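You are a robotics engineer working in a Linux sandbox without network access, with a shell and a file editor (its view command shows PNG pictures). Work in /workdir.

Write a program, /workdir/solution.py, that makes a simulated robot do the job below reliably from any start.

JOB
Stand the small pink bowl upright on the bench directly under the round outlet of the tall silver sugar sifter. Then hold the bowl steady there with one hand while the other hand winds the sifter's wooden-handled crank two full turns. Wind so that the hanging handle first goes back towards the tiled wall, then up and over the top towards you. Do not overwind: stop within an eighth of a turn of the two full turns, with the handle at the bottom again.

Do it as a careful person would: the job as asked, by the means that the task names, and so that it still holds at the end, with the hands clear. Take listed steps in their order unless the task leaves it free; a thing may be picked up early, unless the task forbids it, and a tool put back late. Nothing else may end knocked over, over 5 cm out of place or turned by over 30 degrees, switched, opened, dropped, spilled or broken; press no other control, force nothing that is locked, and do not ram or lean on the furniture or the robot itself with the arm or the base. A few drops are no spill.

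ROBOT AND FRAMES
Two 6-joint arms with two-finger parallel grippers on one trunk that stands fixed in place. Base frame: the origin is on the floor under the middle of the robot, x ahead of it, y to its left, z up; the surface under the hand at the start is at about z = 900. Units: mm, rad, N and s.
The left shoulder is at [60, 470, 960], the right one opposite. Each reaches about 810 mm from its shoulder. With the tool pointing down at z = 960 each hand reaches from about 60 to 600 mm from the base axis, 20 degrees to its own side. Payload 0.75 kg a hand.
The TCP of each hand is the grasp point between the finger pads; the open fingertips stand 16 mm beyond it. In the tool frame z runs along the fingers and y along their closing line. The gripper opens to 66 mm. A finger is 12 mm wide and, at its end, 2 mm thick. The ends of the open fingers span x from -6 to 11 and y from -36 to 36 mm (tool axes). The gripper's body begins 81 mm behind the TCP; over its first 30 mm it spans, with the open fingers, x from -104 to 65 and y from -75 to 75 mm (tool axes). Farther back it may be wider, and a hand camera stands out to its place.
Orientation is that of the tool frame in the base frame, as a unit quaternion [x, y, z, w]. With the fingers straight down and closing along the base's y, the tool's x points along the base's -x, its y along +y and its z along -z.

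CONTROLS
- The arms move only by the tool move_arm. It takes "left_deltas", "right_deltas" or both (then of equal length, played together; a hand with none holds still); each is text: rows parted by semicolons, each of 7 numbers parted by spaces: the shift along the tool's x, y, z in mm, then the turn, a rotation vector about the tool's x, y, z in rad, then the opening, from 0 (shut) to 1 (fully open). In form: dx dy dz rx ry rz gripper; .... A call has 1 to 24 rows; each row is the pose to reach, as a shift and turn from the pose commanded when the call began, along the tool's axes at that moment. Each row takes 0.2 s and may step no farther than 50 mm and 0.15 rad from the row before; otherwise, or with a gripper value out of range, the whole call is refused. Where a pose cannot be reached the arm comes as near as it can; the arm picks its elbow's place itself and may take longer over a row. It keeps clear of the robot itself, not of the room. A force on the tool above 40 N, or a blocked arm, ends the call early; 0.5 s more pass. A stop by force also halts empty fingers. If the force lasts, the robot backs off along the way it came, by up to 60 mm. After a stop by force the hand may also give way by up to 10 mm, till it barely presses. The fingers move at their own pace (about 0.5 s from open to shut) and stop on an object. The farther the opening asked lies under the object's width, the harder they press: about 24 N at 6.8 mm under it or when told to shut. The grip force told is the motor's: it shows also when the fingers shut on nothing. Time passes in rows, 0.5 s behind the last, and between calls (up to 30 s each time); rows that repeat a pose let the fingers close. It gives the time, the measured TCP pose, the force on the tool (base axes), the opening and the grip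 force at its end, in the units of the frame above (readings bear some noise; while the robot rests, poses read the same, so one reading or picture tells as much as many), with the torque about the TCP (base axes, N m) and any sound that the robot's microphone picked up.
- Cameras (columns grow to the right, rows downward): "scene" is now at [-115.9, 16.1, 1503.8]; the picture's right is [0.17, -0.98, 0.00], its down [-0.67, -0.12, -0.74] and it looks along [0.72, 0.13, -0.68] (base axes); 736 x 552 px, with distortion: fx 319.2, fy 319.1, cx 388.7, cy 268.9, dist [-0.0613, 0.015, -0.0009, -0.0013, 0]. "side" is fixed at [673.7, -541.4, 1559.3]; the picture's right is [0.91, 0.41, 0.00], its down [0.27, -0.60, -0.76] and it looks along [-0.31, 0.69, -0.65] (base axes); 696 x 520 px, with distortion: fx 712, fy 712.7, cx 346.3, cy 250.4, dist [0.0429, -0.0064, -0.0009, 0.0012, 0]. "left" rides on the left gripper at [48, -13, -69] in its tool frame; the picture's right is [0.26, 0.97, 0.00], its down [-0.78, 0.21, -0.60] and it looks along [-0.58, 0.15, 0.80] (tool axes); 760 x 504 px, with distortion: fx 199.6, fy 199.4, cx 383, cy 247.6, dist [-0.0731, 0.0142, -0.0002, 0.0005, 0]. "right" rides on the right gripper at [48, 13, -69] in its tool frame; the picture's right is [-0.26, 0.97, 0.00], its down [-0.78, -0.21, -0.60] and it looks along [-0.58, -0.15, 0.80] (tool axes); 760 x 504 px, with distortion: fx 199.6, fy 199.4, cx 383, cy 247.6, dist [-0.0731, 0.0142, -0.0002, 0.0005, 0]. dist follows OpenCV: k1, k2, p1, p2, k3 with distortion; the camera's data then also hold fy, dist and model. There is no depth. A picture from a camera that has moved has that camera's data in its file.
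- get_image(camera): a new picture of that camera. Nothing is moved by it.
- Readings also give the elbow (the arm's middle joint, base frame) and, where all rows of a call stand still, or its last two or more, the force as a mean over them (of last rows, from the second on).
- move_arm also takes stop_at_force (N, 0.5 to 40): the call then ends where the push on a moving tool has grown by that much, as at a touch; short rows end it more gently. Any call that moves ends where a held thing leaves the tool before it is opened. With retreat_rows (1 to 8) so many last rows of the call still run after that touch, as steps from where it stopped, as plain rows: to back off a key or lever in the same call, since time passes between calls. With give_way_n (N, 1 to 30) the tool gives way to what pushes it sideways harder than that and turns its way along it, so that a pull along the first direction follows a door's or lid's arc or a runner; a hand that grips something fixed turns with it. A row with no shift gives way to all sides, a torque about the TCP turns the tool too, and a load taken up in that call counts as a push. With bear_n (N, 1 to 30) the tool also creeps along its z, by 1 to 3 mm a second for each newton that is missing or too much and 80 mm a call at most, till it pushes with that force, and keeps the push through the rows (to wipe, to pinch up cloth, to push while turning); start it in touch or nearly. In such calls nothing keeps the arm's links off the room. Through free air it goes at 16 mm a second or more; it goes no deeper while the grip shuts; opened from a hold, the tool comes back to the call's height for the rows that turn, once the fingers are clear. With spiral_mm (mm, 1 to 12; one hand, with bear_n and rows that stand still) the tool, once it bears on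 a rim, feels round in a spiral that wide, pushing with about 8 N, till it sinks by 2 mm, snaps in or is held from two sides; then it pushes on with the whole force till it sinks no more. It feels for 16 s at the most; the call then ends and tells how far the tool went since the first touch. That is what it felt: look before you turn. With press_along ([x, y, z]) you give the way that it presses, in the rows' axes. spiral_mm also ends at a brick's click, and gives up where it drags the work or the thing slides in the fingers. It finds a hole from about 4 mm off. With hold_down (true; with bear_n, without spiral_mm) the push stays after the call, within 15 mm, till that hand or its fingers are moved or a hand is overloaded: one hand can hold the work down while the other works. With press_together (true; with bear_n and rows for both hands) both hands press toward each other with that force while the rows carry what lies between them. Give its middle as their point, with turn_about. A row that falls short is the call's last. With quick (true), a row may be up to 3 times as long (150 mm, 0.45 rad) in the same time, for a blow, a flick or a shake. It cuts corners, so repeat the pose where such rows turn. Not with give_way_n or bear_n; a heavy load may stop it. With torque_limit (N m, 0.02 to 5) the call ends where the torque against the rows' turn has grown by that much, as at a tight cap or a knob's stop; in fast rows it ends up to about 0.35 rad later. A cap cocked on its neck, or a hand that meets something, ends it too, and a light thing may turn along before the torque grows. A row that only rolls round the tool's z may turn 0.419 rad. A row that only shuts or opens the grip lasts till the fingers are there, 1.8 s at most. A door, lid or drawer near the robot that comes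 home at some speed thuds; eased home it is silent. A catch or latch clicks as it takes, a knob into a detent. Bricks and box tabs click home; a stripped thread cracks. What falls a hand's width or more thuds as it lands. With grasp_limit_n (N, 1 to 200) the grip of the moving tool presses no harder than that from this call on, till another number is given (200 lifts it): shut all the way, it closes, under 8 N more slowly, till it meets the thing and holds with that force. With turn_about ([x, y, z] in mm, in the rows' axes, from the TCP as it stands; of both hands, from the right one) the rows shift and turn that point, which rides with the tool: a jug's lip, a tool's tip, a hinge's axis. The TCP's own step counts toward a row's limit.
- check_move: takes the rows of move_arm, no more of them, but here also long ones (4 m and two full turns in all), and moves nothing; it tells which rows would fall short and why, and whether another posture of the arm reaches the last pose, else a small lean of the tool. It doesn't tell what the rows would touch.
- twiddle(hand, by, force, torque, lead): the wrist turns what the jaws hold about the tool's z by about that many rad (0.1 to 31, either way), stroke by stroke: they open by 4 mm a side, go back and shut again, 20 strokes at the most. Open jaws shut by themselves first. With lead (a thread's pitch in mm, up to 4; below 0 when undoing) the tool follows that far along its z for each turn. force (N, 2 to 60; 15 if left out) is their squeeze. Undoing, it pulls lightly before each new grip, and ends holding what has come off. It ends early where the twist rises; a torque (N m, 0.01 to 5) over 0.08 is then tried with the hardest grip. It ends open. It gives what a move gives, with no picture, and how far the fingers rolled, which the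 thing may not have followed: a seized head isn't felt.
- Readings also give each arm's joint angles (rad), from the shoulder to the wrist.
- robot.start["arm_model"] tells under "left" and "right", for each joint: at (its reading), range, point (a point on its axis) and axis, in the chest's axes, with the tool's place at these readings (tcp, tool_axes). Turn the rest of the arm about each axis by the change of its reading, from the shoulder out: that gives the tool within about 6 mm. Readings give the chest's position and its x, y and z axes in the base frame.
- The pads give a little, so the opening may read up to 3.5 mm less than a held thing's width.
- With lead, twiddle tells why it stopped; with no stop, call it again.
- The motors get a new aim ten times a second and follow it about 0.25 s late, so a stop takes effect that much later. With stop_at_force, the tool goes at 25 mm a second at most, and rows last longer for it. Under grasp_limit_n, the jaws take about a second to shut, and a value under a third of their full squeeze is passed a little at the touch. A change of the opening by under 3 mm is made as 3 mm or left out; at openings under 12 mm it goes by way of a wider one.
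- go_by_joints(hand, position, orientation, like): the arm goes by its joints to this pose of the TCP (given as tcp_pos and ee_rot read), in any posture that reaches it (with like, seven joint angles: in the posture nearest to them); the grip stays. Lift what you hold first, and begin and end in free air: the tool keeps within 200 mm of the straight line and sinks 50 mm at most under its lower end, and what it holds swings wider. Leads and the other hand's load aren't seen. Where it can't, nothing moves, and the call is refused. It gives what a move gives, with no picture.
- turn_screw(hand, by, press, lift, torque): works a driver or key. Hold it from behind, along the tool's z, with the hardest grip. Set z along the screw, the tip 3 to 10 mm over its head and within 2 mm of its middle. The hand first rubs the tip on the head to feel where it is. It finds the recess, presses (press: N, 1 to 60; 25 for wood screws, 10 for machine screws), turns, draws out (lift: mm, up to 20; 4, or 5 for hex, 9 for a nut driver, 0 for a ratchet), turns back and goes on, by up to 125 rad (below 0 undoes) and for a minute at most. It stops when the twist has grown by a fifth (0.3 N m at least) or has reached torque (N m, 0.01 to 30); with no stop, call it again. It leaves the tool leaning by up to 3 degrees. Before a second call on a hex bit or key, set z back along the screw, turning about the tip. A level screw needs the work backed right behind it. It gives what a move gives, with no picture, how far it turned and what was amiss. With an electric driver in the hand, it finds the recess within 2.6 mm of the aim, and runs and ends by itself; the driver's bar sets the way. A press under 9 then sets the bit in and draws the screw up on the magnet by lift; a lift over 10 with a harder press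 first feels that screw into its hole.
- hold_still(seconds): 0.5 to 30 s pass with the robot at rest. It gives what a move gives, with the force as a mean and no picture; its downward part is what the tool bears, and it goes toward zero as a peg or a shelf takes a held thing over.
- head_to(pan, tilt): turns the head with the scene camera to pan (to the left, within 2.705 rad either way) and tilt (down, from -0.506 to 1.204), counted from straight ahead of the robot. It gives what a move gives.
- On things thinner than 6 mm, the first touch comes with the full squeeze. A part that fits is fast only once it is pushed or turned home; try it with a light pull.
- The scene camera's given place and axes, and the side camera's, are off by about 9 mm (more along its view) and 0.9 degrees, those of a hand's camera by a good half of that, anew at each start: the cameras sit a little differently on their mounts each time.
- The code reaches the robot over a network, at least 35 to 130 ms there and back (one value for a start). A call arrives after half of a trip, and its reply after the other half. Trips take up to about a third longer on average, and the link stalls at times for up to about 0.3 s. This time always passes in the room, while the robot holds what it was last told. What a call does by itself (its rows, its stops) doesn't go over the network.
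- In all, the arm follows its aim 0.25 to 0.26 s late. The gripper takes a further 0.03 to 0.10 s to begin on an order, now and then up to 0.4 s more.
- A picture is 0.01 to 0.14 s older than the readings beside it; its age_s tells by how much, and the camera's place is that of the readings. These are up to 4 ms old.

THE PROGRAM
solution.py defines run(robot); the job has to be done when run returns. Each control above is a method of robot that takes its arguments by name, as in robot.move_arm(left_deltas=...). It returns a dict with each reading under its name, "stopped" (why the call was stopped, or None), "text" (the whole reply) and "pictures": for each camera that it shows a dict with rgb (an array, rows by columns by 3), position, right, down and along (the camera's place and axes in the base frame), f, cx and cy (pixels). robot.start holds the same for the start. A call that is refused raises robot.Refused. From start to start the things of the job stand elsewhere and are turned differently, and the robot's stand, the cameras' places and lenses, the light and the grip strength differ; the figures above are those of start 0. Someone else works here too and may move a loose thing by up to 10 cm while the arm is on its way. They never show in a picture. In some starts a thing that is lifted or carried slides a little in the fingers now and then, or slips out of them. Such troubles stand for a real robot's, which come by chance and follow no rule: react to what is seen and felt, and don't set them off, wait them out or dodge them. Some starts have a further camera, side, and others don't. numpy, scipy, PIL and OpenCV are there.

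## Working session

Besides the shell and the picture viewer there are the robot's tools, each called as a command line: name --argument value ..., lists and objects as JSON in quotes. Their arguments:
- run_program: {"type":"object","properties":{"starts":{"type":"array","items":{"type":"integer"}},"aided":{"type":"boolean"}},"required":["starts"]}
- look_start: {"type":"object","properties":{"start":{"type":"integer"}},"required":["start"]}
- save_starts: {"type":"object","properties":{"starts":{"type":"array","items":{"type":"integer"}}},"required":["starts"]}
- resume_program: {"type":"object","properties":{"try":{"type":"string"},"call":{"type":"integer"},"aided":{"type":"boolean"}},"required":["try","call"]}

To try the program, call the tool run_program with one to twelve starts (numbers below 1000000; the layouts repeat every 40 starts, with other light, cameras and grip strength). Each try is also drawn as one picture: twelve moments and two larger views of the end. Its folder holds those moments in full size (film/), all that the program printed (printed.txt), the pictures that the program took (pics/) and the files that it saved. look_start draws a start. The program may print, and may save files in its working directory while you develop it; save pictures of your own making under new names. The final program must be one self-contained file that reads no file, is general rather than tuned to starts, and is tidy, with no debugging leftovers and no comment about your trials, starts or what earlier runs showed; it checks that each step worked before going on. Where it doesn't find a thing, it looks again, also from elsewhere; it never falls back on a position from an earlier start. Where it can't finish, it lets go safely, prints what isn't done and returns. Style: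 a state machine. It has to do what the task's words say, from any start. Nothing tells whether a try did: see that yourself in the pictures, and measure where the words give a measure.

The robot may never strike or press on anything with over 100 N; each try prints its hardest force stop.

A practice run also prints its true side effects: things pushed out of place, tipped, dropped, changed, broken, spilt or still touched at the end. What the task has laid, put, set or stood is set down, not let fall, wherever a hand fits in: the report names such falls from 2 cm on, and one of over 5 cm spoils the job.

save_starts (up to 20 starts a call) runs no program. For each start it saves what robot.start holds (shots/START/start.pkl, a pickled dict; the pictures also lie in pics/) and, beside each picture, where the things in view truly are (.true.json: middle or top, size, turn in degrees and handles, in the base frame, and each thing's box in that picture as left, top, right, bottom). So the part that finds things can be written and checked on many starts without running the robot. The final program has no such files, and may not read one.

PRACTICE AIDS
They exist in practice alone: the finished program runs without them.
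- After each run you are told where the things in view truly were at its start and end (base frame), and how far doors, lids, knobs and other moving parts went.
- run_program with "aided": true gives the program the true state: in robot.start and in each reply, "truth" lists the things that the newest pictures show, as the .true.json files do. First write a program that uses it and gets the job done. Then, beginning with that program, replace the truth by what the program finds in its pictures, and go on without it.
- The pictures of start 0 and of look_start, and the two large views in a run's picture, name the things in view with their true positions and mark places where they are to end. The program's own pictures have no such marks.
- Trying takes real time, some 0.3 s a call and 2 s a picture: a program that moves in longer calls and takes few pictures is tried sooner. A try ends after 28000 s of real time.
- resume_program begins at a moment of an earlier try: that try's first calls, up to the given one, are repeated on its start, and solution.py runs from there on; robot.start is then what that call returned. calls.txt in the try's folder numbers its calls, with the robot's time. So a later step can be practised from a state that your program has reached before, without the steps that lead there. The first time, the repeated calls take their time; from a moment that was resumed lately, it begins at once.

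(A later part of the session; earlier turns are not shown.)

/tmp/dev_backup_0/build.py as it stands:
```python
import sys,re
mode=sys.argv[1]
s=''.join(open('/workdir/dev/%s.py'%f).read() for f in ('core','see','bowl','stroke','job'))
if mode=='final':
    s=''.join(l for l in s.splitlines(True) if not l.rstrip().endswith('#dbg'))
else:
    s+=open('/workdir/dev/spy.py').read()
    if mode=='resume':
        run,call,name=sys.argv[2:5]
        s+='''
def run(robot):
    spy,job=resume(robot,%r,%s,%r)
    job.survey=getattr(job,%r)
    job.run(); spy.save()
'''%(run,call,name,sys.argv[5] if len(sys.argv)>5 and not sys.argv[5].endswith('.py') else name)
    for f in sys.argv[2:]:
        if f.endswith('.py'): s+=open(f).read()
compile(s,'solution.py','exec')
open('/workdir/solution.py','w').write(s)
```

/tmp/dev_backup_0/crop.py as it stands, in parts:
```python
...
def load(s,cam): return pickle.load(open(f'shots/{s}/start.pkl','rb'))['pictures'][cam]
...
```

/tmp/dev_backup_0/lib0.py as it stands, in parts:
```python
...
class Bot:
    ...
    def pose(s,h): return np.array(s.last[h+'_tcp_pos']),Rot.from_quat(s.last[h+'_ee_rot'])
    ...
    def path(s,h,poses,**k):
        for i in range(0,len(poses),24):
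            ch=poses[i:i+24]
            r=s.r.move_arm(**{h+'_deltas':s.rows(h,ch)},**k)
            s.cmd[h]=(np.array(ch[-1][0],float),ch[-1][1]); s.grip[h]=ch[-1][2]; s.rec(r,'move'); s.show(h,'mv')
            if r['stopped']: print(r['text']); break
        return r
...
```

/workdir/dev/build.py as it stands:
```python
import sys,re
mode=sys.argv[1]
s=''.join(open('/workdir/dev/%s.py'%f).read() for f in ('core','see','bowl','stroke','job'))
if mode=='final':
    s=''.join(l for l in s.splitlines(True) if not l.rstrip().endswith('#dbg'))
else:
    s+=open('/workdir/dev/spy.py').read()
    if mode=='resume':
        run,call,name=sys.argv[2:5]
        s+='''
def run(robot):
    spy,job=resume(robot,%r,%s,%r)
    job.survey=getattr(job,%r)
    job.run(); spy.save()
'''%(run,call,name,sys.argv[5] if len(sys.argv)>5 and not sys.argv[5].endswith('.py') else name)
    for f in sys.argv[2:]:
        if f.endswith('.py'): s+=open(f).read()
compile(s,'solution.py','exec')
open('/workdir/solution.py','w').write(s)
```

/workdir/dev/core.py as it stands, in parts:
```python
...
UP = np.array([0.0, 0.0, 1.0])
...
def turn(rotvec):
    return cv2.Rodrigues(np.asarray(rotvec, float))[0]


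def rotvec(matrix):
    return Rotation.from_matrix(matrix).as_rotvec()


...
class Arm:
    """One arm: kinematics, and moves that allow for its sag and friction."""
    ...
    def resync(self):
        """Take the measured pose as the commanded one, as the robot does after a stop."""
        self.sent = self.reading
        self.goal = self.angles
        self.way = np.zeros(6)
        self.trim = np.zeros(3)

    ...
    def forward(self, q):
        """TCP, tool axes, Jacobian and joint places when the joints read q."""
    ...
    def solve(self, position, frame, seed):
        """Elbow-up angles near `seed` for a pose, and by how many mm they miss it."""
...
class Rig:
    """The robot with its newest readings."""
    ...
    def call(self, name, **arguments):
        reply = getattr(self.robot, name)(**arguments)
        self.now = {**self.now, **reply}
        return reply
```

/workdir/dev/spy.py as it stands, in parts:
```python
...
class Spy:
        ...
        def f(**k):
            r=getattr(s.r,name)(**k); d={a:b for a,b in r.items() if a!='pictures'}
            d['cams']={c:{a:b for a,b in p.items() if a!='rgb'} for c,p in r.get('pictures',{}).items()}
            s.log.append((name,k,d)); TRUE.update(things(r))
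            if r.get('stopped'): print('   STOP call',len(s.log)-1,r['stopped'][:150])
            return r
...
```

```bash
cd /workdir && cat dev/vis.py | head -30; cat > /tmp/mm.py <<'EOF'
exec(open('/workdir/dev/vis.py').read())
class Fake:
    def __init__(s,st): s.start=st
for run in sys.argv[1:]:
    log=pickle.load(open('/workdir/runs/%s/log.pkl'%run,'rb')); rig=Rig(Fake(log[0][2])); arm=rig.right; now={}
    print(run, log[0][2]['arm_model']['right'])
    for i,(n,k,d) in enumerate(log):
        now={**now,**d}; rig.now=now
        if n!='get_image' and ('right_deltas' in k or k.get('hand')=='right'):
            p,R=arm.reading; f=arm.forward(arm.angles)
            w=p-R[:,2]*arm.hand_length
            print(i,n[:4],'q',np.round(arm.angles*1000),'miss %s'%np.round(p-f[0],2),np.round(1000*rotvec(R@f[1].T),1),'radial %.2f'%(np.linalg.norm(w-arm.shoulder)-np.linalg.norm(f[3][4]-arm.shoulder)))
EOF
python /tmp/mm.py 019_start8 | cut -c1-900 | head -50
```

```text
import sys,pickle,json,glob,time
for f in ('core','see'): exec(open('/workdir/dev/%s.py'%f).read())
np.set_printoptions(precision=1,suppress=True,linewidth=220)
def start(s): return pickle.load(open(f'/workdir/shots/{s}/start.pkl','rb'))
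def truth(s):
    th={}
    for f in glob.glob(f'/workdir/shots/{s}/pics/*.true.json'):
        for t in json.load(open(f))['things']: th[t['name']]=t
    return th
def draw(view,sets,box=None,z=1.5,text=''):
    im=np.clip(view.rgb[:,:,::-1]*(200/view.white),0,255).astype(np.uint8)
    im=cv2.resize(im,None,fx=z,fy=z,interpolation=cv2.INTER_CUBIC)
    for pts,c in zip(sets,[(0,255,0),(255,255,0),(255,0,255),(0,255,255)]):
        for u,v in (view.project(pts.mean(1))+0.5)*z-0.5: cv2.circle(im,(int(round(u)),int(round(v))),1,c,-1)
    if box is not None:
        u,v,w,h=box; im=cv2.getRectSubPix(im,(int(w*z),int(h*z)),(float(u*z),float(v*z)))
    cv2.putText(im,text,(4,14),0,0.45,(0,255,255),1)
    return im
def sheet(ims,n,out='/tmp/a.png'):
    ims=list(ims)
    while len(ims)%n: ims.append(ims[0]*0)
    cv2.imwrite(out,np.vstack([np.hstack(ims[i:i+n]) for i in range(0,len(ims),n)]))
def runpics(run,cam):
    """(call, picture, readings so far, truth) for each picture of a run"""
    log=pickle.load(open('/workdir/runs/%s/log.pkl'%run,'rb')); now={}; out=[]
    files=sorted(glob.glob('/workdir/runs/%s/pics/*_%s.png'%(run,cam)))[1:]; T={}
    for i,(n,k,d) in enumerate(log):
        now={**now,**d}; T={**T,**{t['name']:t for t in d.get('truth',[]) or []}}
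        if n=='get_image' and k['camera']==cam: out.append([i,dict(d['cams'][cam]),now,T])
    out=out[-len(files):]; files=files[-len(out):]
019_start8 {'at': [1.05435, 0.34662, 0.0, 0.89413, 0.00175, 1.91463, 1.05243], 'range': [[-3.05433, 3.05433], [-1.81514, 1.22173], [0.0, 0.0], [0.03491, 3.10669], [-3.05433, 3.05433], [-1.8326, 2.19911], [-3.05433, 3.05433]], 'point': [[60.0, -470.0, -48.0], [60.0, -470.0, 0.0], [60.0, -470.0, 0.0], [138.0, -332.7, 261.9], [231.4, -168.1, 326.7], [278.1, -85.9, 359.2], [277.3, -87.0, 254.4]], 'axis': [[0.0, 0.0, 1.0], [-0.8696, 0.4938, 0.0], [0.0, 0.0, 0.0], [-0.8696, 0.4938, 0.0], [0.4672, 0.8226, 0.3241], [-0.8698, 0.4933, 0.0017], [-0.0083, -0.0111, -0.9999]], 'slides': [False, False, False, False, False, False, False], 'tcp': [276.6, -88.1, 159.4], 'tool_axes': [[-1.0, -0.0017, 0.0075], [-0.0018, 0.9999, -0.0111], [-0.0075, -0.0111, -0.9999]]}
4 go_b q [1054.  347.  892.    2. 1916. 1052.] miss [-0.3 -0.1 -0. ] [0.7 0.5 0.1] radial -0.21
5 move q [ 466. -204. 2213. -243. -248. 1688.] miss [-0.5 -0.1 -0.3] [-1.5  1.7 -0.2] radial -0.21
6 move q [ 370. -293. 2426. -283. -597. 1791.] miss [-0.2  0.1  0.2] [ 0.1 -1.1  0.4] radial -0.09
59 move q [ 475.  737.  703.  274.  869. 1876.] miss [ 0.1 -0.8 -0.1] [-1.  -0.7 -0.2] radial -0.20
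60 move q [ 496.  946.  407.  403. 1152. 1874.] miss [ 0.1 -0.2 -0.1] [ 1.7  1.6 -0.3] radial 0.03
63 move q [ 518.  949.  339.  442. 1093. 1852.] miss [ 0.3 -0.1 -0.4] [ 0.2 -1.4 -1.6] radial -0.23
65 move q [ 548.  977.  367.  435.  972. 1813.] miss [ 0.5 -0.5  0.3] [ 2.3 -0.8 -1.7] radial -0.11
67 move q [ 641. 1101.  216.  394.  768. 1745.] miss [-0.1  0.  -0.3] [ 0.7  0.4 -0.1] radial -0.11
68 move q [ 644. 1089.  229.  401.  750. 1737.] miss [ 0.   0.1 -0.6] [0.7 1.1 0.1] radial -0.00
69 move q [ 648. 1204.  150.  225.  529. 1656.] miss [ 0.8 -0.9 -0.2] [ 1.8 -0.9 -0.4] radial -0.17
71 move q [ 642. 1166.  136.  215.  524. 1658.] miss [ 0.1 -0.1  0.1] [-0.1  0.  -1.1] radial 0.00
72 move q [ 639. 1166.  150.  213.  510. 1658.] miss [ 0.2 -0.2 -0. ] [-1.6 -0.2  1.3] radial 0.16
73 move q [ 634. 1166.  159.   33.  255. 1635.] miss [-0.  -0.4  0.4] [ 0.6 -2.1 -0.2] radial -0.24
75 move q [ 632. 1201.   94.    9.  154. 1545.] miss [ 0.1 -0.3  0. ] [ 0.6 -0.1 -0.7] radial -0.04
77 move q [ 536. 1075.  157.  140.  442. 1557.] miss [ 0.5 -0.8  0.1] [-2.5 -2.5 -0.9] radial -0.01
78 go_b q [ 532. 1075.  122.  145.  471. 1555.] miss [-0.3  0.4 -0.1] [-0.4 -1.  -0. ] radial -0.08
80 move q [ 546. 1107.  166.  133.  389. 1559.] miss [-0.1 -0.3  0.6] [-0.2 -1.2 -1.6] radial -0.09
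82 move q [ 613. 1244.   70.   17.  122. 1510.] miss [-0.1  0.3 -1. ] [-0.1  1.5  1.7] radial -0.10
83 move q [ 616. 1246.  119.  -38.   77. 1564.] miss [-0.5  0.4  0.3] [-0.1 -1.3  0.4] radial -0.11
84 move q [ 609. 1237.   77.   17.   10. 1433.] miss [ 0.2  0.1 -0.6] [ 0.5  1.4 -0.3] radial 0.07
86 move q [ 620. 1236.   75.   79. -103. 1307.] miss [-0.1 -0.2  0.9] [ 0.2 -2.   0.4] radial -0.01
88 move q [ 642. 1225.  110.   37. -199. 1279.] miss [ 0.3 -0.2 -0.4] [-1.2  0.6 -0. ] radial 0.01
90 move q [ 637. 1234.  138.  -51. -346. 1288.] miss [ 0.  -0.1 -0.9] [-0.6  0.6  0.2] radial -0.29
92 move q [ 628. 1234.  101. -208. -464. 1337.] miss [ 0.5 -0.3 -0.9] [ 1.5  1.2 -1.5] radial 0.03
94 move q [ 611. 1253.  143. -386. -803. 1288.] miss [ 0.3 -0.6  0.4] [ 2.3 -0.4  0.1] radial 0.16
96 move q [  532.  1196.   374.  -358. -1134.  1182.] miss [-0.7  0.3  0.3] [ 0.9 -1.9  1.7] radial -0.02
97 go_b q [  532.  1155.   408.  -358. -1152.  1185.] miss [ 0.5  0.2 -1.4] [-1.7  2.2  1.5] radial -0.02
99 move q [  534.  1166.   365.  -358. -1117.  1194.] miss [ 0.6 -0.6  0.1] [-0.7 -1.3 -1.1] radial 0.29
101 move q [ 539.  766.  353.  449.  853. 1583.] miss [-0.4  0.3  0.4] [-0.2 -2.3 -0.2] radial -0.17
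102 move q [ 564.  815.  300.  440.  815. 1574.] miss [-0.5 -0.1  0.4] [-0.8  0.1  1.2] radial -0.04
104 move q [ 688.  876.  326.  321.  471. 1440.] miss [ 0.4 -0.4 -1.2] [-1.3  1.8  0.5] radial -0.21
105 move q [ 689.  887.  307.  305.  461. 1454.] miss [-0.6  0.6  0.3] [-1.1 -0.9  0.7] radial 0.08
106 move q [ 682.  857.  251.  428.  819. 1674.] miss [ 0.3 -0.4 -0.1] [ 1.4 -0.5 -2.6] radial -0.36
108 move q [ 688.  853.  232.  435.  840. 1684.] miss [ 0.7 -0.5 -0.1] [ 1.   0.3 -1. ] radial 0.05
109 move q [ 700.  866.  335.  450.  977. 1890.] miss [ 0.1 -0.3 -0.2] [-1.3  1.2 -1.3] radial 0.06
111 move q [ 698.  866.  354.  452.  972. 1887.] miss [-0.  -0.   0.2] [-0.4 -0.  -0.8] radial 0.10
112 move q [ 688.  890.  340.  450. 1018. 1963.] miss [ 0.3 -0.4 -0.3] [ 0.9  1.1 -1.6] radial -0.18
114 move q [ 667.  983.  318.  456.  932. 1881.] miss [-0.2  0.1 -0.1] [-1.1  0.3 -0.7] radial 0.00
116 move q [ 634. 1204.  164.  410.  778. 1723.] miss [ 0.7 -0.7 -1. ] [-2.   2.4 -2. ] radial 0.28
118 move q [ 628. 1129.  267.  452.  689. 1702.] miss [ 0.  -0.1  0.4] [1.  1.6 0.1] radial 0.16
119 move q [ 545. 1052.  318.  449.  988. 1775.] miss [ 0.4 -0.3 -0.5] [ 1.6  0.1 -0.4] radial -0.08
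120 go_b q [ 522.  962.  272.  442. 1018. 1796.] miss [-0.   0.3  0.1] [0.6 0.  1. ] radial 0.21
122 move q [ 543.  867.  386.  452. 1122. 1894.] miss [ 0.4 -0.2 -0.7] [-0.  -0.   0.1] radial 0.07
123 move q [ 562.  902.  361.  450. 1075. 1894.] miss [ 0.3 -0.4 -0.3] [-0.1 -2.1 -1. ] radial -0.30
125 move q [ 651. 1019.  330.  449.  824. 1784.] miss [-0.3  0.2  0.2] [0.2 0.4 0.9] radial 0.10
126 move q [ 651. 1016.  351.  457.  801. 1775.] miss [-0.2  0.1 -0.3] [-0.1 -1.1  1.3] radial -0.17
127 move q [ 644. 1063.  361.  428.  571. 1574.] miss [-0.2  0.1 -0.7] [-1.6  0.6  1. ] radial 0.01
129 move q [ 627. 1072.  344.  412.  574. 1583.] miss [-0.1 -0.   0.4] [ 0.1 -1.  -0.2] radial -0.06
130 move q [ 630. 1114.  349.  176.  288. 1587.] miss [-0.1  0.  -0.4] [-0.3  0.4  0.8] radial -0.05
```

```bash
cd /workdir && cat > dev/cmd.py <<'EOF'
exec(open('/workdir/dev/vis.py').read())
class Fake:
    def __init__(s,st): s.start=st
run=sys.argv[1]; a,b=int(sys.argv[2]),int(sys.argv[3])
log=pickle.load(open('/workdir/runs/%s/log.pkl'%run,'rb')); rig=Rig(Fake(log[0][2])); arm=rig.right; now={}
sent=arm.reading
def ik(p,R,seed):
    q=np.array(seed,float); q[2]=max(q[2],0.3)
    for _ in range(200):
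        t,A,J,_=arm.forward(q); m=np.r_[p-t,rotvec(R@A.T)]
        W=np.array([1,1,1,200,200,200.]); J=J*W[:,None]
        st=np.linalg.solve(J.T@J+0.5*np.eye(6),J.T@(m*W)); q+=st*min(1,0.1/(abs(st).max()+1e-9)); q[2]=max(q[2],arm.straight+0.01)
    return q
print('straight',arm.straight*1000)
for i,(n,k,d) in enumerate(log):
    now={**now,**d}; rig.now=now
    if 'right_deltas' in k:
        v=np.array(k['right_deltas'].split(';')[-1].split(),float)
        sent=(sent[0]+sent[1]@v[:3],sent[1]@turn(v[3:6]))
    elif k.get('hand')=='right': sent=(np.array(k['position']),Rotation.from_quat(k['orientation']).as_matrix())
    else: continue
    if a<=i<=b:
        p,R=arm.reading; q=ik(*sent,arm.angles)
        rad=lambda p,R: np.linalg.norm(p-R[:,2]*arm.hand_length-arm.shoulder)
        print(i,n[:4],len(k.get('right_deltas','').split(';')),'cmd',np.round(q*1000),'dq',np.round((arm.angles-q)*1000),'radial cmd %.1f got %.1f'%(rad(*sent),rad(p,R)),'dp',p-sent[0],'f',now['right_force'],'STOP' if d.get('stopped') else '',[l[:90] for l in d['text'].splitlines() if 'short' in l or 'reach' in l])
    if d.get('stopped'): sent=arm.reading
EOF
python dev/cmd.py 019_start8 55 190
```

```text
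straight 196.20599363692403
59 move 24 cmd [ 474.  704.  686.  277.  872. 1876.] dq [ 1. 33. 17. -3. -3. -0.] radial cmd 587.8 got 586.3 dp [  2.1   0.8 -29.7] f [-13.0, -7.4, -7.0]  []
60 move 19 cmd [ 496.  983.  295.  400. 1206. 1898.] dq [ -0. -37. 112.   3. -54. -24.] radial cmd 605.2 got 602.5 dp [ -0.2  -1.9 -14.2] f [8.5, 4.1, 6.2]  []
63 move 2 cmd [ 522.  927.  285.  440. 1102. 1859.] dq [-4. 22. 54.  2. -9. -7.] radial cmd 605.3 got 604.1 dp [  3.6  -1.5 -37.3] f [5.7, 3.3, -2.1]  []
65 move 2 cmd [ 553.  996.  295.  426.  991. 1832.] dq [ -5. -19.  72.   9. -19. -19.] radial cmd 605.2 got 603.5 dp [  0.6  -3.9 -14.3] f [7.9, 4.5, 3.9]  []
67 move 4 cmd [ 643. 1045.  294.  421.  718. 1712.] dq [ -2.  56. -78. -27.  50.  33.] radial cmd 605.2 got 605.7 dp [  1.6  -0.7 -16.2] f [-4.8, -1.2, 4.1]  []
68 move 2 cmd [ 643. 1045.  294.  421.  718. 1712.] dq [  1.  44. -65. -20.  32.  25.] radial cmd 605.2 got 605.7 dp [  0.8   1.4 -10.1] f [-6.6, -2.7, 3.0]  []
69 move 4 cmd [ 635. 1066.  288.  256.  434. 1609.] dq [  13.  138. -138.  -31.   95.   47.] radial cmd 605.2 got 605.5 dp [ -2.1  11.  -59.9] f [-5.4, -5.0, -11.3]  []
71 move 2 cmd [ 635. 1066.  288.  256.  434. 1609.] dq [   7.  100. -152.  -41.   90.   49.] radial cmd 605.2 got 605.6 dp [ -1.4   5.5 -22.4] f [-4.6, -2.5, -0.5]  []
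72 move 2 cmd [ 635. 1066.  288.  256.  434. 1609.] dq [   4.  100. -138.  -43.   76.   49.] radial cmd 605.2 got 605.8 dp [  1.5   3.7 -26.6] f [-3.9, -4.6, -3.7]  []
73 move 4 cmd [ 625. 1060.  288.   58.  169. 1597.] dq [   9.  106. -129.  -25.   86.   38.] radial cmd 605.2 got 605.5 dp [  1.6   9.5 -36.9] f [-4.4, -1.5, -4.6]  []
75 move 4 cmd [ 611. 1082.  288.   44.   29. 1503.] dq [  21.  119. -194.  -35.  125.   42.] radial cmd 605.2 got 605.0 dp [ -5.9  16.2 -24. ] f [8.9, 11.8, 5.8]  []
77 move 6 cmd [ 528.  956.  285.  190.  382. 1511.] dq [   8.  119. -128.  -50.   60.   46.] radial cmd 605.3 got 605.7 dp [  8.1   8.1 -41.9] f [-3.3, -3.6, -9.6]  []
78 go_b 1 cmd [ 528.  957.  285.  190.  382. 1511.] dq [   4.  118. -163.  -45.   89.   44.] radial cmd 605.3 got 605.3 dp [  5.3   5.9 -30.9] f [5.2, 4.6, 0.6]  []
80 move 2 cmd [ 550. 1033.  294.  154.  320. 1533.] dq [  -4.   74. -128.  -21.   69.   26.] radial cmd 605.1 got 605.7 dp [ 3.1 -1.2 -8.6] f [-1.7, -2.1, 3.5]  []
82 move 4 cmd [ 616. 1125.  294.   54.   -9. 1468.] dq [  -3.  119. -224.  -37.  131.   42.] radial cmd 605.1 got 604.5 dp [  2.   -0.5 -11. ] f [5.1, 3.6, 6.4]  []
83 move 2 cmd [ 616. 1125.  294.   54.   -9. 1468.] dq [  -0.  121. -175.  -92.   86.   96.] radial cmd 605.1 got 605.3 dp [  3.9   2.9 -26.4] f [-12.0, -3.3, -4.1]  []
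84 move 5 cmd [ 619. 1055.  278.   49. -121. 1401.] dq [ -10.  182. -201.  -32.  131.   32.] radial cmd 605.3 got 604.8 dp [ 18.7   4.9 -70.6] f [-4.5, -6.0, -13.6]  []
86 move 4 cmd [ 628. 1050.  278.   43. -214. 1339.] dq [  -8.  186. -203.   36.  111.  -32.] radial cmd 605.3 got 604.7 dp [ 19.    6.2 -66.6] f [-14.4, -30.3, -21.7]  []
88 move 4 cmd [ 637. 1104.  288.   18. -321. 1289.] dq [   5.  121. -178.   19.  122.  -10.] radial cmd 605.2 got 605.3 dp [  6.3   8.8 -31.6] f [6.8, 6.5, 1.6]  []
90 move 4 cmd [ 637. 1108.  288.  -48. -445. 1270.] dq [  -0.  126. -150.   -3.   99.   18.] radial cmd 605.2 got 605.3 dp [ 12.4   7.9 -44.1] f [-2.4, -1.5, -5.0]  []
92 move 4 cmd [ 628. 1110.  289. -177. -583. 1297.] dq [   0.  124. -188.  -31.  119.   40.] radial cmd 605.2 got 605.2 dp [ 10.    5.9 -27.8] f [14.9, 7.5, 6.0]  []
94 move 4 cmd [ 621. 1153.  313. -360. -894. 1240.] dq [ -10.  100. -170.  -26.   91.   48.] radial cmd 604.8 got 605.8 dp [ 10.9  -2.9 -12.1] f [-0.2, -2.7, 2.7]  []
96 move 6 cmd [  533.  1159.   382.  -357. -1140.  1188.] dq [-1. 37. -8. -1.  6. -6.] radial cmd 603.2 got 603.4 dp [  6.9   4.4 -22.7] f [15.5, 8.9, -0.1]  []
97 go_b 1 cmd [  533.  1159.   382.  -357. -1141.  1188.] dq [ -1.  -4.  26.  -1. -11.  -3.] radial cmd 603.2 got 602.4 dp [ 1.8  1.3 -8. ] f [-24.7, -14.6, 0.3]  []
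99 move 1 cmd [  532.  1136.   359.  -357. -1118.  1196.] dq [ 2. 30.  6. -1.  1. -2.] radial cmd 603.8 got 604.0 dp [  7.5   5.4 -22.8] f [9.1, 5.7, -0.3]  []
101 move 21 cmd [ 544.  744.  286.  440.  879. 1606.] dq [ -5.  22.  67.   9. -26. -23.] radial cmd 605.3 got 603.8 dp [ 13.2   3.8 -39.7] f [21.5, 10.5, 6.8]  []
102 move 1 cmd [ 569.  803.  295.  439.  806. 1572.] dq [-5. 12.  5.  1.  9.  2.] radial cmd 605.1 got 605.0 dp [  3.6  -1.1 -11.8] f [-10.0, -6.9, -1.5]  []
104 move 4 cmd [ 692.  877.  295.  303.  473. 1454.] dq [ -4.  -1.  31.  18.  -2. -14.] radial cmd 605.1 got 604.3 dp [  3.5   0.4 -14.7] f [-16.4, -10.6, -2.9]  []
105 move 2 cmd [ 692.  877.  295.  303.  473. 1454.] dq [ -3.  10.  12.   2. -12.   0.] radial cmd 605.1 got 605.0 dp [  4.2   1.2 -10.9] f [-4.2, -1.8, 1.1]  []
106 move 4 cmd [ 692.  801.  290.  446.  807. 1666.] dq [-10.  56. -39. -18.  12.   8.] radial cmd 605.2 got 605.2 dp [ 14.   -0.7 -25.2] f [2.0, 0.0, 0.3]  []
108 move 2 cmd [ 692.  801.  290.  446.  807. 1666.] dq [ -4.  52. -58. -11.  33.  18.] radial cmd 605.2 got 605.8 dp [  6.8   1.3 -17.2] f [-4.9, -3.2, -0.6]  []
109 move 4 cmd [ 703.  858.  299.  452.  997. 1898.] dq [ -3.   8.  36.  -2. -20.  -8.] radial cmd 605.1 got 604.4 dp [  5.8  -0.1 -18.2] f [3.9, 1.4, 0.3]  []
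111 move 2 cmd [ 703.  858.  299.  452.  997. 1898.] dq [ -5.   8.  55.   0. -25. -11.] radial cmd 605.1 got 604.0 dp [  7.1  -0.3 -25.2] f [17.6, 11.3, 8.7]  []
112 move 4 cmd [ 677.  906.  300.  447. 1035. 1969.] dq [ 11. -16.  40.   3. -17.  -6.] radial cmd 605.1 got 604.1 dp [-5.   4.5 -3.7] f [4.4, 3.9, 8.3]  []
114 move 4 cmd [ 637.  970.  293.  441.  917. 1888.] dq [30. 13. 25. 15. 15. -7.] radial cmd 605.2 got 604.7 dp [-18.1  17.9 -22.2] f [-4.4, 6.2, 1.3]  []
116 move 4 cmd [ 614. 1029.  289.  436.  700. 1689.] dq [  20.  175. -125.  -26.   78.   34.] radial cmd 605.2 got 606.0 dp [ -5.7  15.1 -89.7] f [-5.8, -3.9, -15.3]  []
118 move 2 cmd [ 614. 1029.  289.  436.  700. 1689.] dq [ 14. 100. -22.  16. -11.  13.] radial cmd 605.2 got 605.6 dp [ -0.5  13.8 -62.6] f [8.0, 3.3, 11.3]  []
119 move 6 cmd [ 520.  903.  283.  450. 1005. 1788.] dq [ 25. 149.  35.  -1. -17. -13.] radial cmd 605.3 got 604.6 dp [   3.    21.1 -120.1] f [6.8, 3.3, -6.5]  []
120 go_b 1 cmd [ 520.  902.  285.  450. 1004. 1787.] dq [  2.  60. -13.  -8.  14.   9.] radial cmd 605.3 got 605.6 dp [  4.8   4.2 -39.6] f [-0.5, -0.5, -7.0]  []
122 move 2 cmd [ 540.  867.  285.  449. 1166. 1916.] dq [  3.  -0. 101.   3. -44. -22.] radial cmd 605.3 got 603.2 dp [  3.8   2.8 -36.3] f [-4.1, -2.1, -6.6]  []
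123 move 1 cmd [ 563.  922.  294.  448. 1096. 1901.] dq [ -1. -20.  67.   2. -21.  -7.] radial cmd 605.2 got 603.5 dp [  0.3  -1.8 -11.4] f [5.3, 3.3, 5.4]  []
125 move 4 cmd [ 657. 1023.  294.  446.  819. 1787.] dq [-6. -4. 36.  3.  5. -3.] radial cmd 605.2 got 604.6 dp [  0.5  -3.3 -14. ] f [-16.9, -12.7, -0.7]  []
126 move 2 cmd [ 657. 1023.  294.  446.  819. 1787.] dq [ -6.  -7.  57.  11. -18. -12.] radial cmd 605.2 got 603.8 dp [  2.1  -2.8 -17.9] f [-18.8, -12.9, -0.2]  []
127 move 4 cmd [ 620. 1061.  289.  395.  580. 1608.] dq [ 24.   2.  72.  33.  -9. -34.] radial cmd 605.2 got 603.8 dp [-13.6  16.2 -33.5] f [-2.8, 4.5, -0.8]  []
129 move 2 cmd [ 620. 1061.  289.  395.  580. 1608.] dq [  7.  11.  55.  17.  -6. -25.] radial cmd 605.2 got 604.1 dp [ -3.6   5.4 -32.4] f [-25.5, -11.0, -5.9]  []
130 move 4 cmd [ 621. 1085.  288.  159.  310. 1602.] dq [  9.  29.  61.  17. -22. -15.] radial cmd 605.2 got 604.0 dp [ -0.6   8.5 -48.9] f [24.4, 11.8, -2.4]  []
132 move 5 cmd [ 612. 1032.  279.   58.   86. 1537.] dq [ -3. 136. -50. -34.  36.  27.] radial cmd 605.3 got 605.7 dp [ 17.6   9.2 -90. ] f [8.8, 3.1, -17.0]  []
134 move 2 cmd [ 612. 1032.  279.   58.   86. 1537.] dq [ -1. 150. -43. -37.  26.  44.] radial cmd 605.3 got 605.8 dp [  18.3   11.5 -101.1] f [-7.0, -2.0, 1.2] STOP []
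135 move 6 cmd [ 530.  975.  284.  325.  503. 1492.] dq [  2.  -6.  96.  26. -51. -31.] radial cmd 605.3 got 603.2 dp [  3.8   3.6 -31.7] f [8.3, 4.3, -4.2]  []
136 go_b 1 cmd [ 530.  975.  285.  325.  503. 1492.] dq [  2.   1.  27.   5.  -7. -10.] radial cmd 605.3 got 604.9 dp [  0.5   2.8 -13.2] f [-17.9, -6.2, -1.9]  []
138 move 4 cmd [ 515.  968.  284.  446.  765. 1592.] dq [ 3. 46. -0. -8. 10.  8.] radial cmd 605.3 got 605.2 dp [  2.9   4.5 -36.2] f [-2.2, -0.2, -5.1]  []
139 move 1 cmd [ 541. 1025.  294.  439.  695. 1570.] dq [ -3.  38. -50. -18.  38.  29.] radial cmd 605.1 got 605.4 dp [  1.7  -1.5 -13.7] f [-8.4, -3.9, 2.6]  []
141 move 4 cmd [ 639. 1096.  294.  250.  412. 1590.] dq [ -2.  73. -97. -14.  59.  28.] radial cmd 605.1 got 605.6 dp [  1.8   1.3 -23. ] f [1.1, -2.6, 0.7]  []
142 move 2 cmd [ 639. 1096.  294.  250.  412. 1590.] dq [  5.  52. -60. -11.  28.  16.] radial cmd 605.1 got 605.6 dp [ -0.6   5.2 -17.9] f [2.8, 2.3, 1.6]  []
143 move 4 cmd [ 617. 1095.  288.   70.  134. 1565.] dq [  1.  90. -75. -26.  68.  18.] radial cmd 605.2 got 605.8 dp [  5.8   4.7 -47.5] f [0.8, 1.2, -5.2]  []
145 move 5 cmd [ 609. 1087.  288.   49.   20. 1505.] dq [ 16. 126. -58. -23. 121.  80.] radial cmd 605.2 got 605.6 dp [  4.7  19.2 -95.9] f [2.5, 1.1, -1.9] STOP []
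147 move 8 cmd [ 511.  978.  285.  417.  634. 1508.] dq [ -7.  22.  10.  -9. -11.   2.] radial cmd 605.3 got 605.1 dp [  7.2  -3.5 -20.6] f [16.6, 6.1, -2.5]  []
148 go_b 1 cmd [ 511.  978.  285.  417.  634. 1508.] dq [ -5.  19.  33.  11. -13. -11.] radial cmd 605.3 got 604.7 dp [  5.2  -0.7 -26.4] f [11.7, 4.1, 1.7]  []
150 move 1 cmd [ 545. 1036.  294.  359.  528. 1504.] dq [ -6.  39. -50. -26.  37.  27.] radial cmd 605.1 got 605.5 dp [  3.6  -2.9 -13.5] f [-9.3, -4.2, 3.2]  []
152 move 4 cmd [ 635. 1115.  294.  112.  240. 1589.] dq [ -5.  30. -13.  19.  18.  -8.] radial cmd 605.1 got 605.1 dp [  3.6  -0.9 -22.1] f [8.5, 0.4, 2.4]  []
153 move 2 cmd [ 635. 1115.  294.  112.  240. 1589.] dq [ -3.  33. -16.  -6.  15.   8.] radial cmd 605.1 got 605.4 dp [  3.3   0.1 -21.3] f [7.1, 1.2, 2.2]  []
154 move 4 cmd [ 614. 1098.  288.   70.  112. 1547.] dq [  4.  47.  23. -25.  12.  20.] radial cmd 605.2 got 604.8 dp [  4.9   5.8 -51.6] f [0.7, 0.6, -6.2]  []
156 move 5 cmd [ 614. 1087.  288.   59.    4. 1483.] dq [ 2. 47. 72. 21. 64. 48.] radial cmd 605.2 got 603.7 dp [  8.2   9.5 -85.7] f [6.3, 0.7, -2.1] STOP []
158 move 7 cmd [ 519.  975.  284.  392.  579. 1490.] dq [  76.  151.  -13. -188. -178.   79.] radial cmd 605.3 got 605.4 dp [  5.4  41.6 -81.5] f [-9.1, -3.7, -0.1] STOP []
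159 go_b 1 cmd [ 598. 1070.  264.  204.  397. 1569.] dq [-1. 47. 27. -7. -8.  4.] radial cmd 605.5 got 605.3 dp [  5.8   2.4 -49.9] f [1.0, -0.3, -7.5]  []
161 move 5 cmd [ 542. 1021.  298.  364.  539. 1501.] dq [ -1.  40. -48. -17.  28.  21.] radial cmd 605.1 got 605.4 dp [  2.4   0.6 -14.3] f [-10.4, -2.4, 1.5]  []
163 move 4 cmd [ 638. 1119.  294.  117.  244. 1588.] dq [ -4.  22. -16. -16.  30.  19.] radial cmd 605.1 got 605.3 dp [  3.   -2.  -15.3] f [-13.3, -5.7, 2.0]  []
164 move 2 cmd [ 638. 1119.  294.  117.  244. 1588.] dq [ -4.  33. -22. -14.  16.  14.] radial cmd 605.1 got 605.2 dp [  4.1  -1.6 -19.7] f [10.1, 3.3, 1.7]  []
165 move 4 cmd [ 619. 1105.  288.   71.  115. 1548.] dq [  1.  33.  33.  13.  18. -17.] radial cmd 605.2 got 604.7 dp [  4.1   4.1 -45.7] f [-25.8, -6.3, -7.6]  []
167 move 5 cmd [ 618. 1095.  288.   45.    5. 1497.] dq [ -2.  43.  51. 109.  84. -40.] radial cmd 605.2 got 604.3 dp [  8.1   7.  -75.6] f [13.2, -0.7, -1.3] STOP []
169 move 6 cmd [ 523.  983.  284.  385.  562. 1486.] dq [  55.  141.   -1. -123. -133.   39.] radial cmd 605.3 got 605.4 dp [  7.4  32.2 -88. ] f [-10.1, -3.3, 0.9] STOP []
170 go_b 1 cmd [ 581. 1076.  276.  262.  425. 1525.] dq [-0. 48.  7.  2.  3. -1.] radial cmd 605.4 got 605.1 dp [  4.    2.2 -42. ] f [1.8, 1.7, -4.8]  []
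172 move 5 cmd [ 543. 1029.  299.  376.  548. 1500.] dq [  3.  39. -49. -22.  33.  20.] radial cmd 605.1 got 605.7 dp [  0.3   2.7 -13.6] f [-10.8, -3.2, 2.1]  []
174 move 4 cmd [ 636. 1120.  294.  122.  250. 1589.] dq [-2. -1. 34. -7. -4. 11.] radial cmd 605.1 got 604.3 dp [  1.4  -1.1 -15. ] f [-13.9, -7.3, 2.4]  []
175 move 2 cmd [ 636. 1120.  294.  122.  250. 1589.] dq [ -2.  11.  15.  23.  -6. -15.] radial cmd 605.1 got 605.0 dp [  1.9   0.1 -14.3] f [-6.2, -1.3, 1.9]  []
176 move 4 cmd [ 618. 1106.  288.   72.  120. 1552.] dq [  3.  18.  63.  22.  -7. -27.] radial cmd 605.2 got 603.7 dp [  1.8   5.5 -43.8] f [-15.8, -3.5, -5.5]  []
178 move 5 cmd [ 614. 1096.  288.   67.    8. 1480.] dq [ -1.  40.  37. -13.  86.  45.] radial cmd 605.2 got 604.3 dp [  7.7   5.6 -67.6] f [5.8, 0.9, -1.9] STOP []
180 move 6 cmd [ 523.  984.  284.  360.  529. 1484.] dq [ 11.  56.  49.   1. -58. -16.] radial cmd 605.3 got 604.3 dp [  7.7  10.2 -56.7] f [11.9, 2.7, -0.7] STOP []
181 go_b 1 cmd [ 534.  994.  326.  361.  467. 1468.] dq [-0. 46. 16.  2. -1. -5.] radial cmd 604.6 got 603.9 dp [  5.1   3.6 -43.1] f [22.2, 9.3, -2.3]  []
183 move 5 cmd [ 549. 1043.  294.  327.  492. 1501.] dq [ -1.  -1.  25.   5. -10.  -9.] radial cmd 605.1 got 604.7 dp [ 1.3 -0.4 -9.6] f [3.2, -0.3, 5.5]  []
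185 move 4 cmd [ 630. 1119.  294.   99.  201. 1576.] dq [-2.  2. 17.  2. -0.  7.] radial cmd 605.1 got 605.0 dp [ 2.1 -1.4 -8.8] f [4.0, -1.1, 5.4]  []
186 move 6 cmd [ 519. 1001.  284.  388.  563. 1483.] dq [  3.  22.  72.  17. -41. -24.] radial cmd 605.3 got 604.0 dp [  4.7   4.5 -42.8] f [23.7, 9.7, -3.2]  []
187 go_b 1 cmd [ 519. 1001.  285.  388.  563. 1483.] dq [ 3. 18. 12.  3. -1. -5.] radial cmd 605.3 got 605.1 dp [  1.1   3.5 -19.7] f [-13.8, -3.8, -1.4]  []
188 move 24 cmd [ 481.  666.  711.  221.  262. 1560.] dq [  32.  285. -416.  107.  197.  -42.] radial cmd 585.9 got 605.1 dp [  9.5  52.5 -45.8] f [7.3, 3.5, -4.2]  ['right hand out of reach, approached as far as the arm can: row 4 (row 4: the arm is stretc']
189 move 22 cmd [  368.  -323.  2432.  2861.   608. -1351.] dq [ -38.  136.  -85. -222.   69.  229.] radial cmd 264.9 got 287.8 dp [ 22.5  21.1 -16. ] f [13.0, 5.8, -2.1]  []
```

```bash
cd /workdir && cat > /tmp/x1.py <<'EOF'

def _aimq(self,q,push):
    tcp, _, jacobian, points = self.forward(q)
    weight = np.zeros(6)
    for last, kg, place in ((1, 0.8, (points[1] + points[2]) / 2),(2, 1.1, (points[2] + points[4]) / 2),(4, 1.1, 0.6 * points[4] + 0.4 * tcp)):
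        torque = (np.cross(place - points, UP * kg * 9.81e-3) * jacobian[3:].T).sum(1)
        weight[:last + 1] += torque[:last + 1]
    work = jacobian[:3].T @ push / 1000
    drag = self.DRAG + self.LOAD_DRAG * abs(weight + work)
    return q + self.SAG * weight + self.YIELD * work + self.way * drag + self.bias
_old=Arm.follow
def follow(self, path, pushes=None, **options):
    if self.side=='left' or min(q[2] for q in path)>0.9: return _old(self,path,pushes,**options)
    if abs(self.opening-getattr(self,'told',-1))>1: self.grip(self.opening)
    idx=list(range(len(path)))
    if len(path)>8: idx=idx[2:-1:3]+[idx[-1]]
    elif len(path)>=4: idx=idx[1:-1:2]+[idx[-1]]
    for k in idx:
        q=path[k]
        moving = abs(q - self.goal) > 5e-4
        self.way = np.where(moving, np.sign(q - self.goal), self.way)
        if moving[1] != moving[2]:
            self.way[1:3] = np.where(moving[1:3], 1, 0.5) * self.way[1 if moving[1] else 2]
        self.goal = q
        a=_aimq(self,q, np.zeros(3) if pushes is None else pushes[k]); pose=self.forward(a-self.offsets)[:2]
        t=self.rig.now['time_s']
        try:
            r=self.rig.call("go_by_joints", hand=self.side, position=pose[0].tolist(), orientation=Rotation.from_matrix(pose[1]).as_quat().tolist(), like=np.insert(a,2,0).tolist())
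        except self.rig.robot.Refused as e:
            print('REFUSED',e, np.round(a*1000)); return False
        print('     go %.1fs'%(self.rig.now['time_s']-t),np.round(a*1000),np.round((self.angles-a)*1000),self.rig.now['right_force'])
        self.sent=pose
        if r['stopped']: self.resync(); return False
    return True
Arm.follow=follow
_g=Arm.grip
def grip(self,gap,force=None):
    self.told=gap; return _g(self,gap,force)
Arm.grip=grip
EOF
python dev/build.py resume 019_start8 61 find_crank /tmp/x1.py
```

```text
(no output)
```

resume_program --try "019_start8" --call 61 --aided true

```text
start 8: the program ran to its end; ended at 348 s after 213 calls; force stops 3, the hardest at 40 N; side effects: none; picture: runs/020_start8/film.png
truly, at the start (base frame, mm): small bowl middle [380.0, 189.0, 928.0], turned 65.0 degrees; sugar sifter stand top [640.0, 120.0, 900.0], turned 180.0 degrees; sugar sifter crank middle [640.0, 35.0, 1033.0], turned to 0.0 degrees (shut 0.0, open 360.0); egg wash bowl middle [440.0, -100.0, 920.0], turned 180.0 degrees; plum pastry middle [419.0, 310.0, 915.0]; chilled pie in its tin middle [562.0, -100.0, 915.0], turned 180.0 degrees; poppy seed mill crank middle [640.0, 445.0, 1033.0], turned to 0.0 degrees (shut 0.0, open 360.0)
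truly, at the end (base frame, mm): small bowl middle [637.0, 119.0, 928.0], turned 96.0 degrees; sugar sifter stand top [640.0, 120.0, 900.0], turned 180.0 degrees; sugar sifter crank middle [642.0, 35.0, 1033.0], turned to 721.3 degrees (shut 0.0, open 360.0); plum pastry middle [419.0, 310.0, 915.0]; rolling pin middle [580.0, -400.0, 928.0], turned -90.0 degrees; egg wash bowl middle [440.0, -100.0, 920.0], turned 180.0 degrees; poppy seed mill crank middle [640.0, 445.0, 1033.0], turned to 0.0 degrees (shut 0.0, open 360.0); chilled pie in its tin middle [562.0, -100.0, 915.0], turned 180.0 degrees; dough ball middle [760.0, -280.0, 919.0]; small steel bowl middle [640.0, 530.0, 930.0], turned 180.0 degrees; dough ball middle [760.0, -400.0, 920.0]; glazing brush middle [735.0, -110.0, 906.0], turned -90.0 degrees; nozzle drawer middle [431.0, -300.0, 697.0], slid to 0.0 (shut 0.0, open 370.0); baking tray middle [790.0, -400.0, 908.0], turned -90.0 degrees; dough ball middle [760.0, -520.0, 919.0]
truly, parts that move: sugar sifter crank turns from 0 (shut) to 360 (open) degrees: 0 at the start, 0 to 721.3 on the way, 721.3 at the end; poppy seed mill crank turns from 0 (shut) to 360 (open) degrees: 0 at the start, 0 to 0 on the way, 0 at the end; nozzle drawer slides from 0 (shut) to 370 (open) mm: 0 at the start, 0 to 0 on the way, 0 at the end
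 -2.4 depth 0.8 | f [-3.  1.  3.] q [ 64. 107.  22.  43.  88. 181.]
     go 2.6s [ 622. 1034.  290.  432.  722. 1711.] [ 26.  45. -25.   3.  18.  13.] [5.4, 8.8, 1.5]
     go 1.0s [ 616. 1054.  289.  405.  606. 1623.] [30. 33. -1.  7. 26.  4.] [-17.0, -2.1, 0.5]
  249 r z [-1.  3. -2.] [-0.1  0.1  0.6] clear 0.47 n 468 spot [ 3. -1. -3.] angle 720 score 0.39 (true 721.1)
       phase 6 lag 6 open 0 gap 23.2 | handle y -101 side -0.8 depth 2.7 | f [-17.  -2.   0.] q [ 65. 109.  29.  41.  63. 163.]
== leave_handle  call 249 t=318
     go 0.8s [ 620. 1063.  294.  407.  618. 1623.] [ -4.  31. -34. -14.  26.  16.] [-10.5, -6.1, 1.9]
     go 1.0s [ 588.  989.  285.  440.  783. 1698.] [  2.  41.  33.   9. -26. -21.] [19.4, 11.9, -2.5]
     go 1.2s [ 512.  947.  285.  443. 1006. 1788.] [ 3. 53.  3. -1. -1. -6.] [0.5, 2.0, -6.3]
== find_crank  call 254 t=324
  255 r z [-1.  2. -2.] [ 0.3 -0.3  0.5] clear 0.55 n 476 spot [ 3. -1. -3.] angle 721 score 0.50 (true 721.3)
== let_go  call 255 t=324
     go 2.4s [ 501.  850.  285.  389.  875. 1788.] [ 3. 35. 40.  2. -9. -4.] [5.9, 2.9, -3.0]
     go 0.9s [ 497.  817.  370.  371.  835. 1788.] [ 4. 59. -7. -1. 11.  3.] [24.5, 13.3, 4.3]
     go 1.0s [ 497.  851.  512.  371.  835. 1788.] [-1. 13.  1. -4. -4.  3.] [8.0, 4.0, 4.6]
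     go 1.0s [ 485.  720.  498.  317.  714. 1788.] [ 4. 58. -2. -1. 17.  3.] [0.2, 0.9, -6.7]
     go 0.9s [ 482.  688.  583.  299.  674. 1788.] [ 1. 57. -7.  3.  8.  1.] [34.4, 16.5, 10.0]
     go 1.0s [ 482.  721.  726.  299.  674. 1788.] [ 0. 31.  4. -4. -2.  3.] [19.2, 9.8, 5.3]
     go 1.0s [ 470.  591.  711.  244.  554. 1788.] [ 3. 50. 13.  2. 10.  8.] [0.5, -0.1, -4.9]
     go 1.0s [ 466.  559.  797.  226.  514. 1788.] [ 3. 54. -3.  4.  6.  3.] [22.9, 12.4, 4.1]
     go 1.0s [ 466.  591.  939.  226.  514. 1788.] [ 2. 30.  2. -3. -1.  3.] [16.8, 7.1, 4.5]
     go 1.2s [ 443.  366. 1259.  118.  273. 1789.] [ 4. 51. -8.  8. 11. -2.] [21.8, 9.4, 2.5]
     go 1.1s [ 420.  175. 1579.    9.   32. 1789.] [ 2. 45. -5.  5.  8. -4.] [16.8, 8.7, 2.1]
     go 1.2s [ 397.  -16. 1899.  -99. -208. 1789.] [  4.  40.  -4.  27.   9. -26.] [15.4, 8.4, 0.5]
     go 1.3s [ 374. -206. 2219. -208. -449. 1790.] [  6.  35.  -6.  20.  11. -13.] [12.9, 6.1, 0.9]
     go 1.0s [ 358. -333. 2433. -280. -609. 1790.] [ 3. 28. -5. -6. 14.  8.] [11.9, 6.6, -1.3]
  273 l z [1. 0. 0.] [ 0.3  0.4 -0.3] clear 0.60 n 474 spot [-8. -4. -3.]
  273 bowl [631. 113. 925.] tilt 3 clear 0.63 pink 0.77 | tilt 0 err [-6. -6. -3.] | gap 30.5
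```

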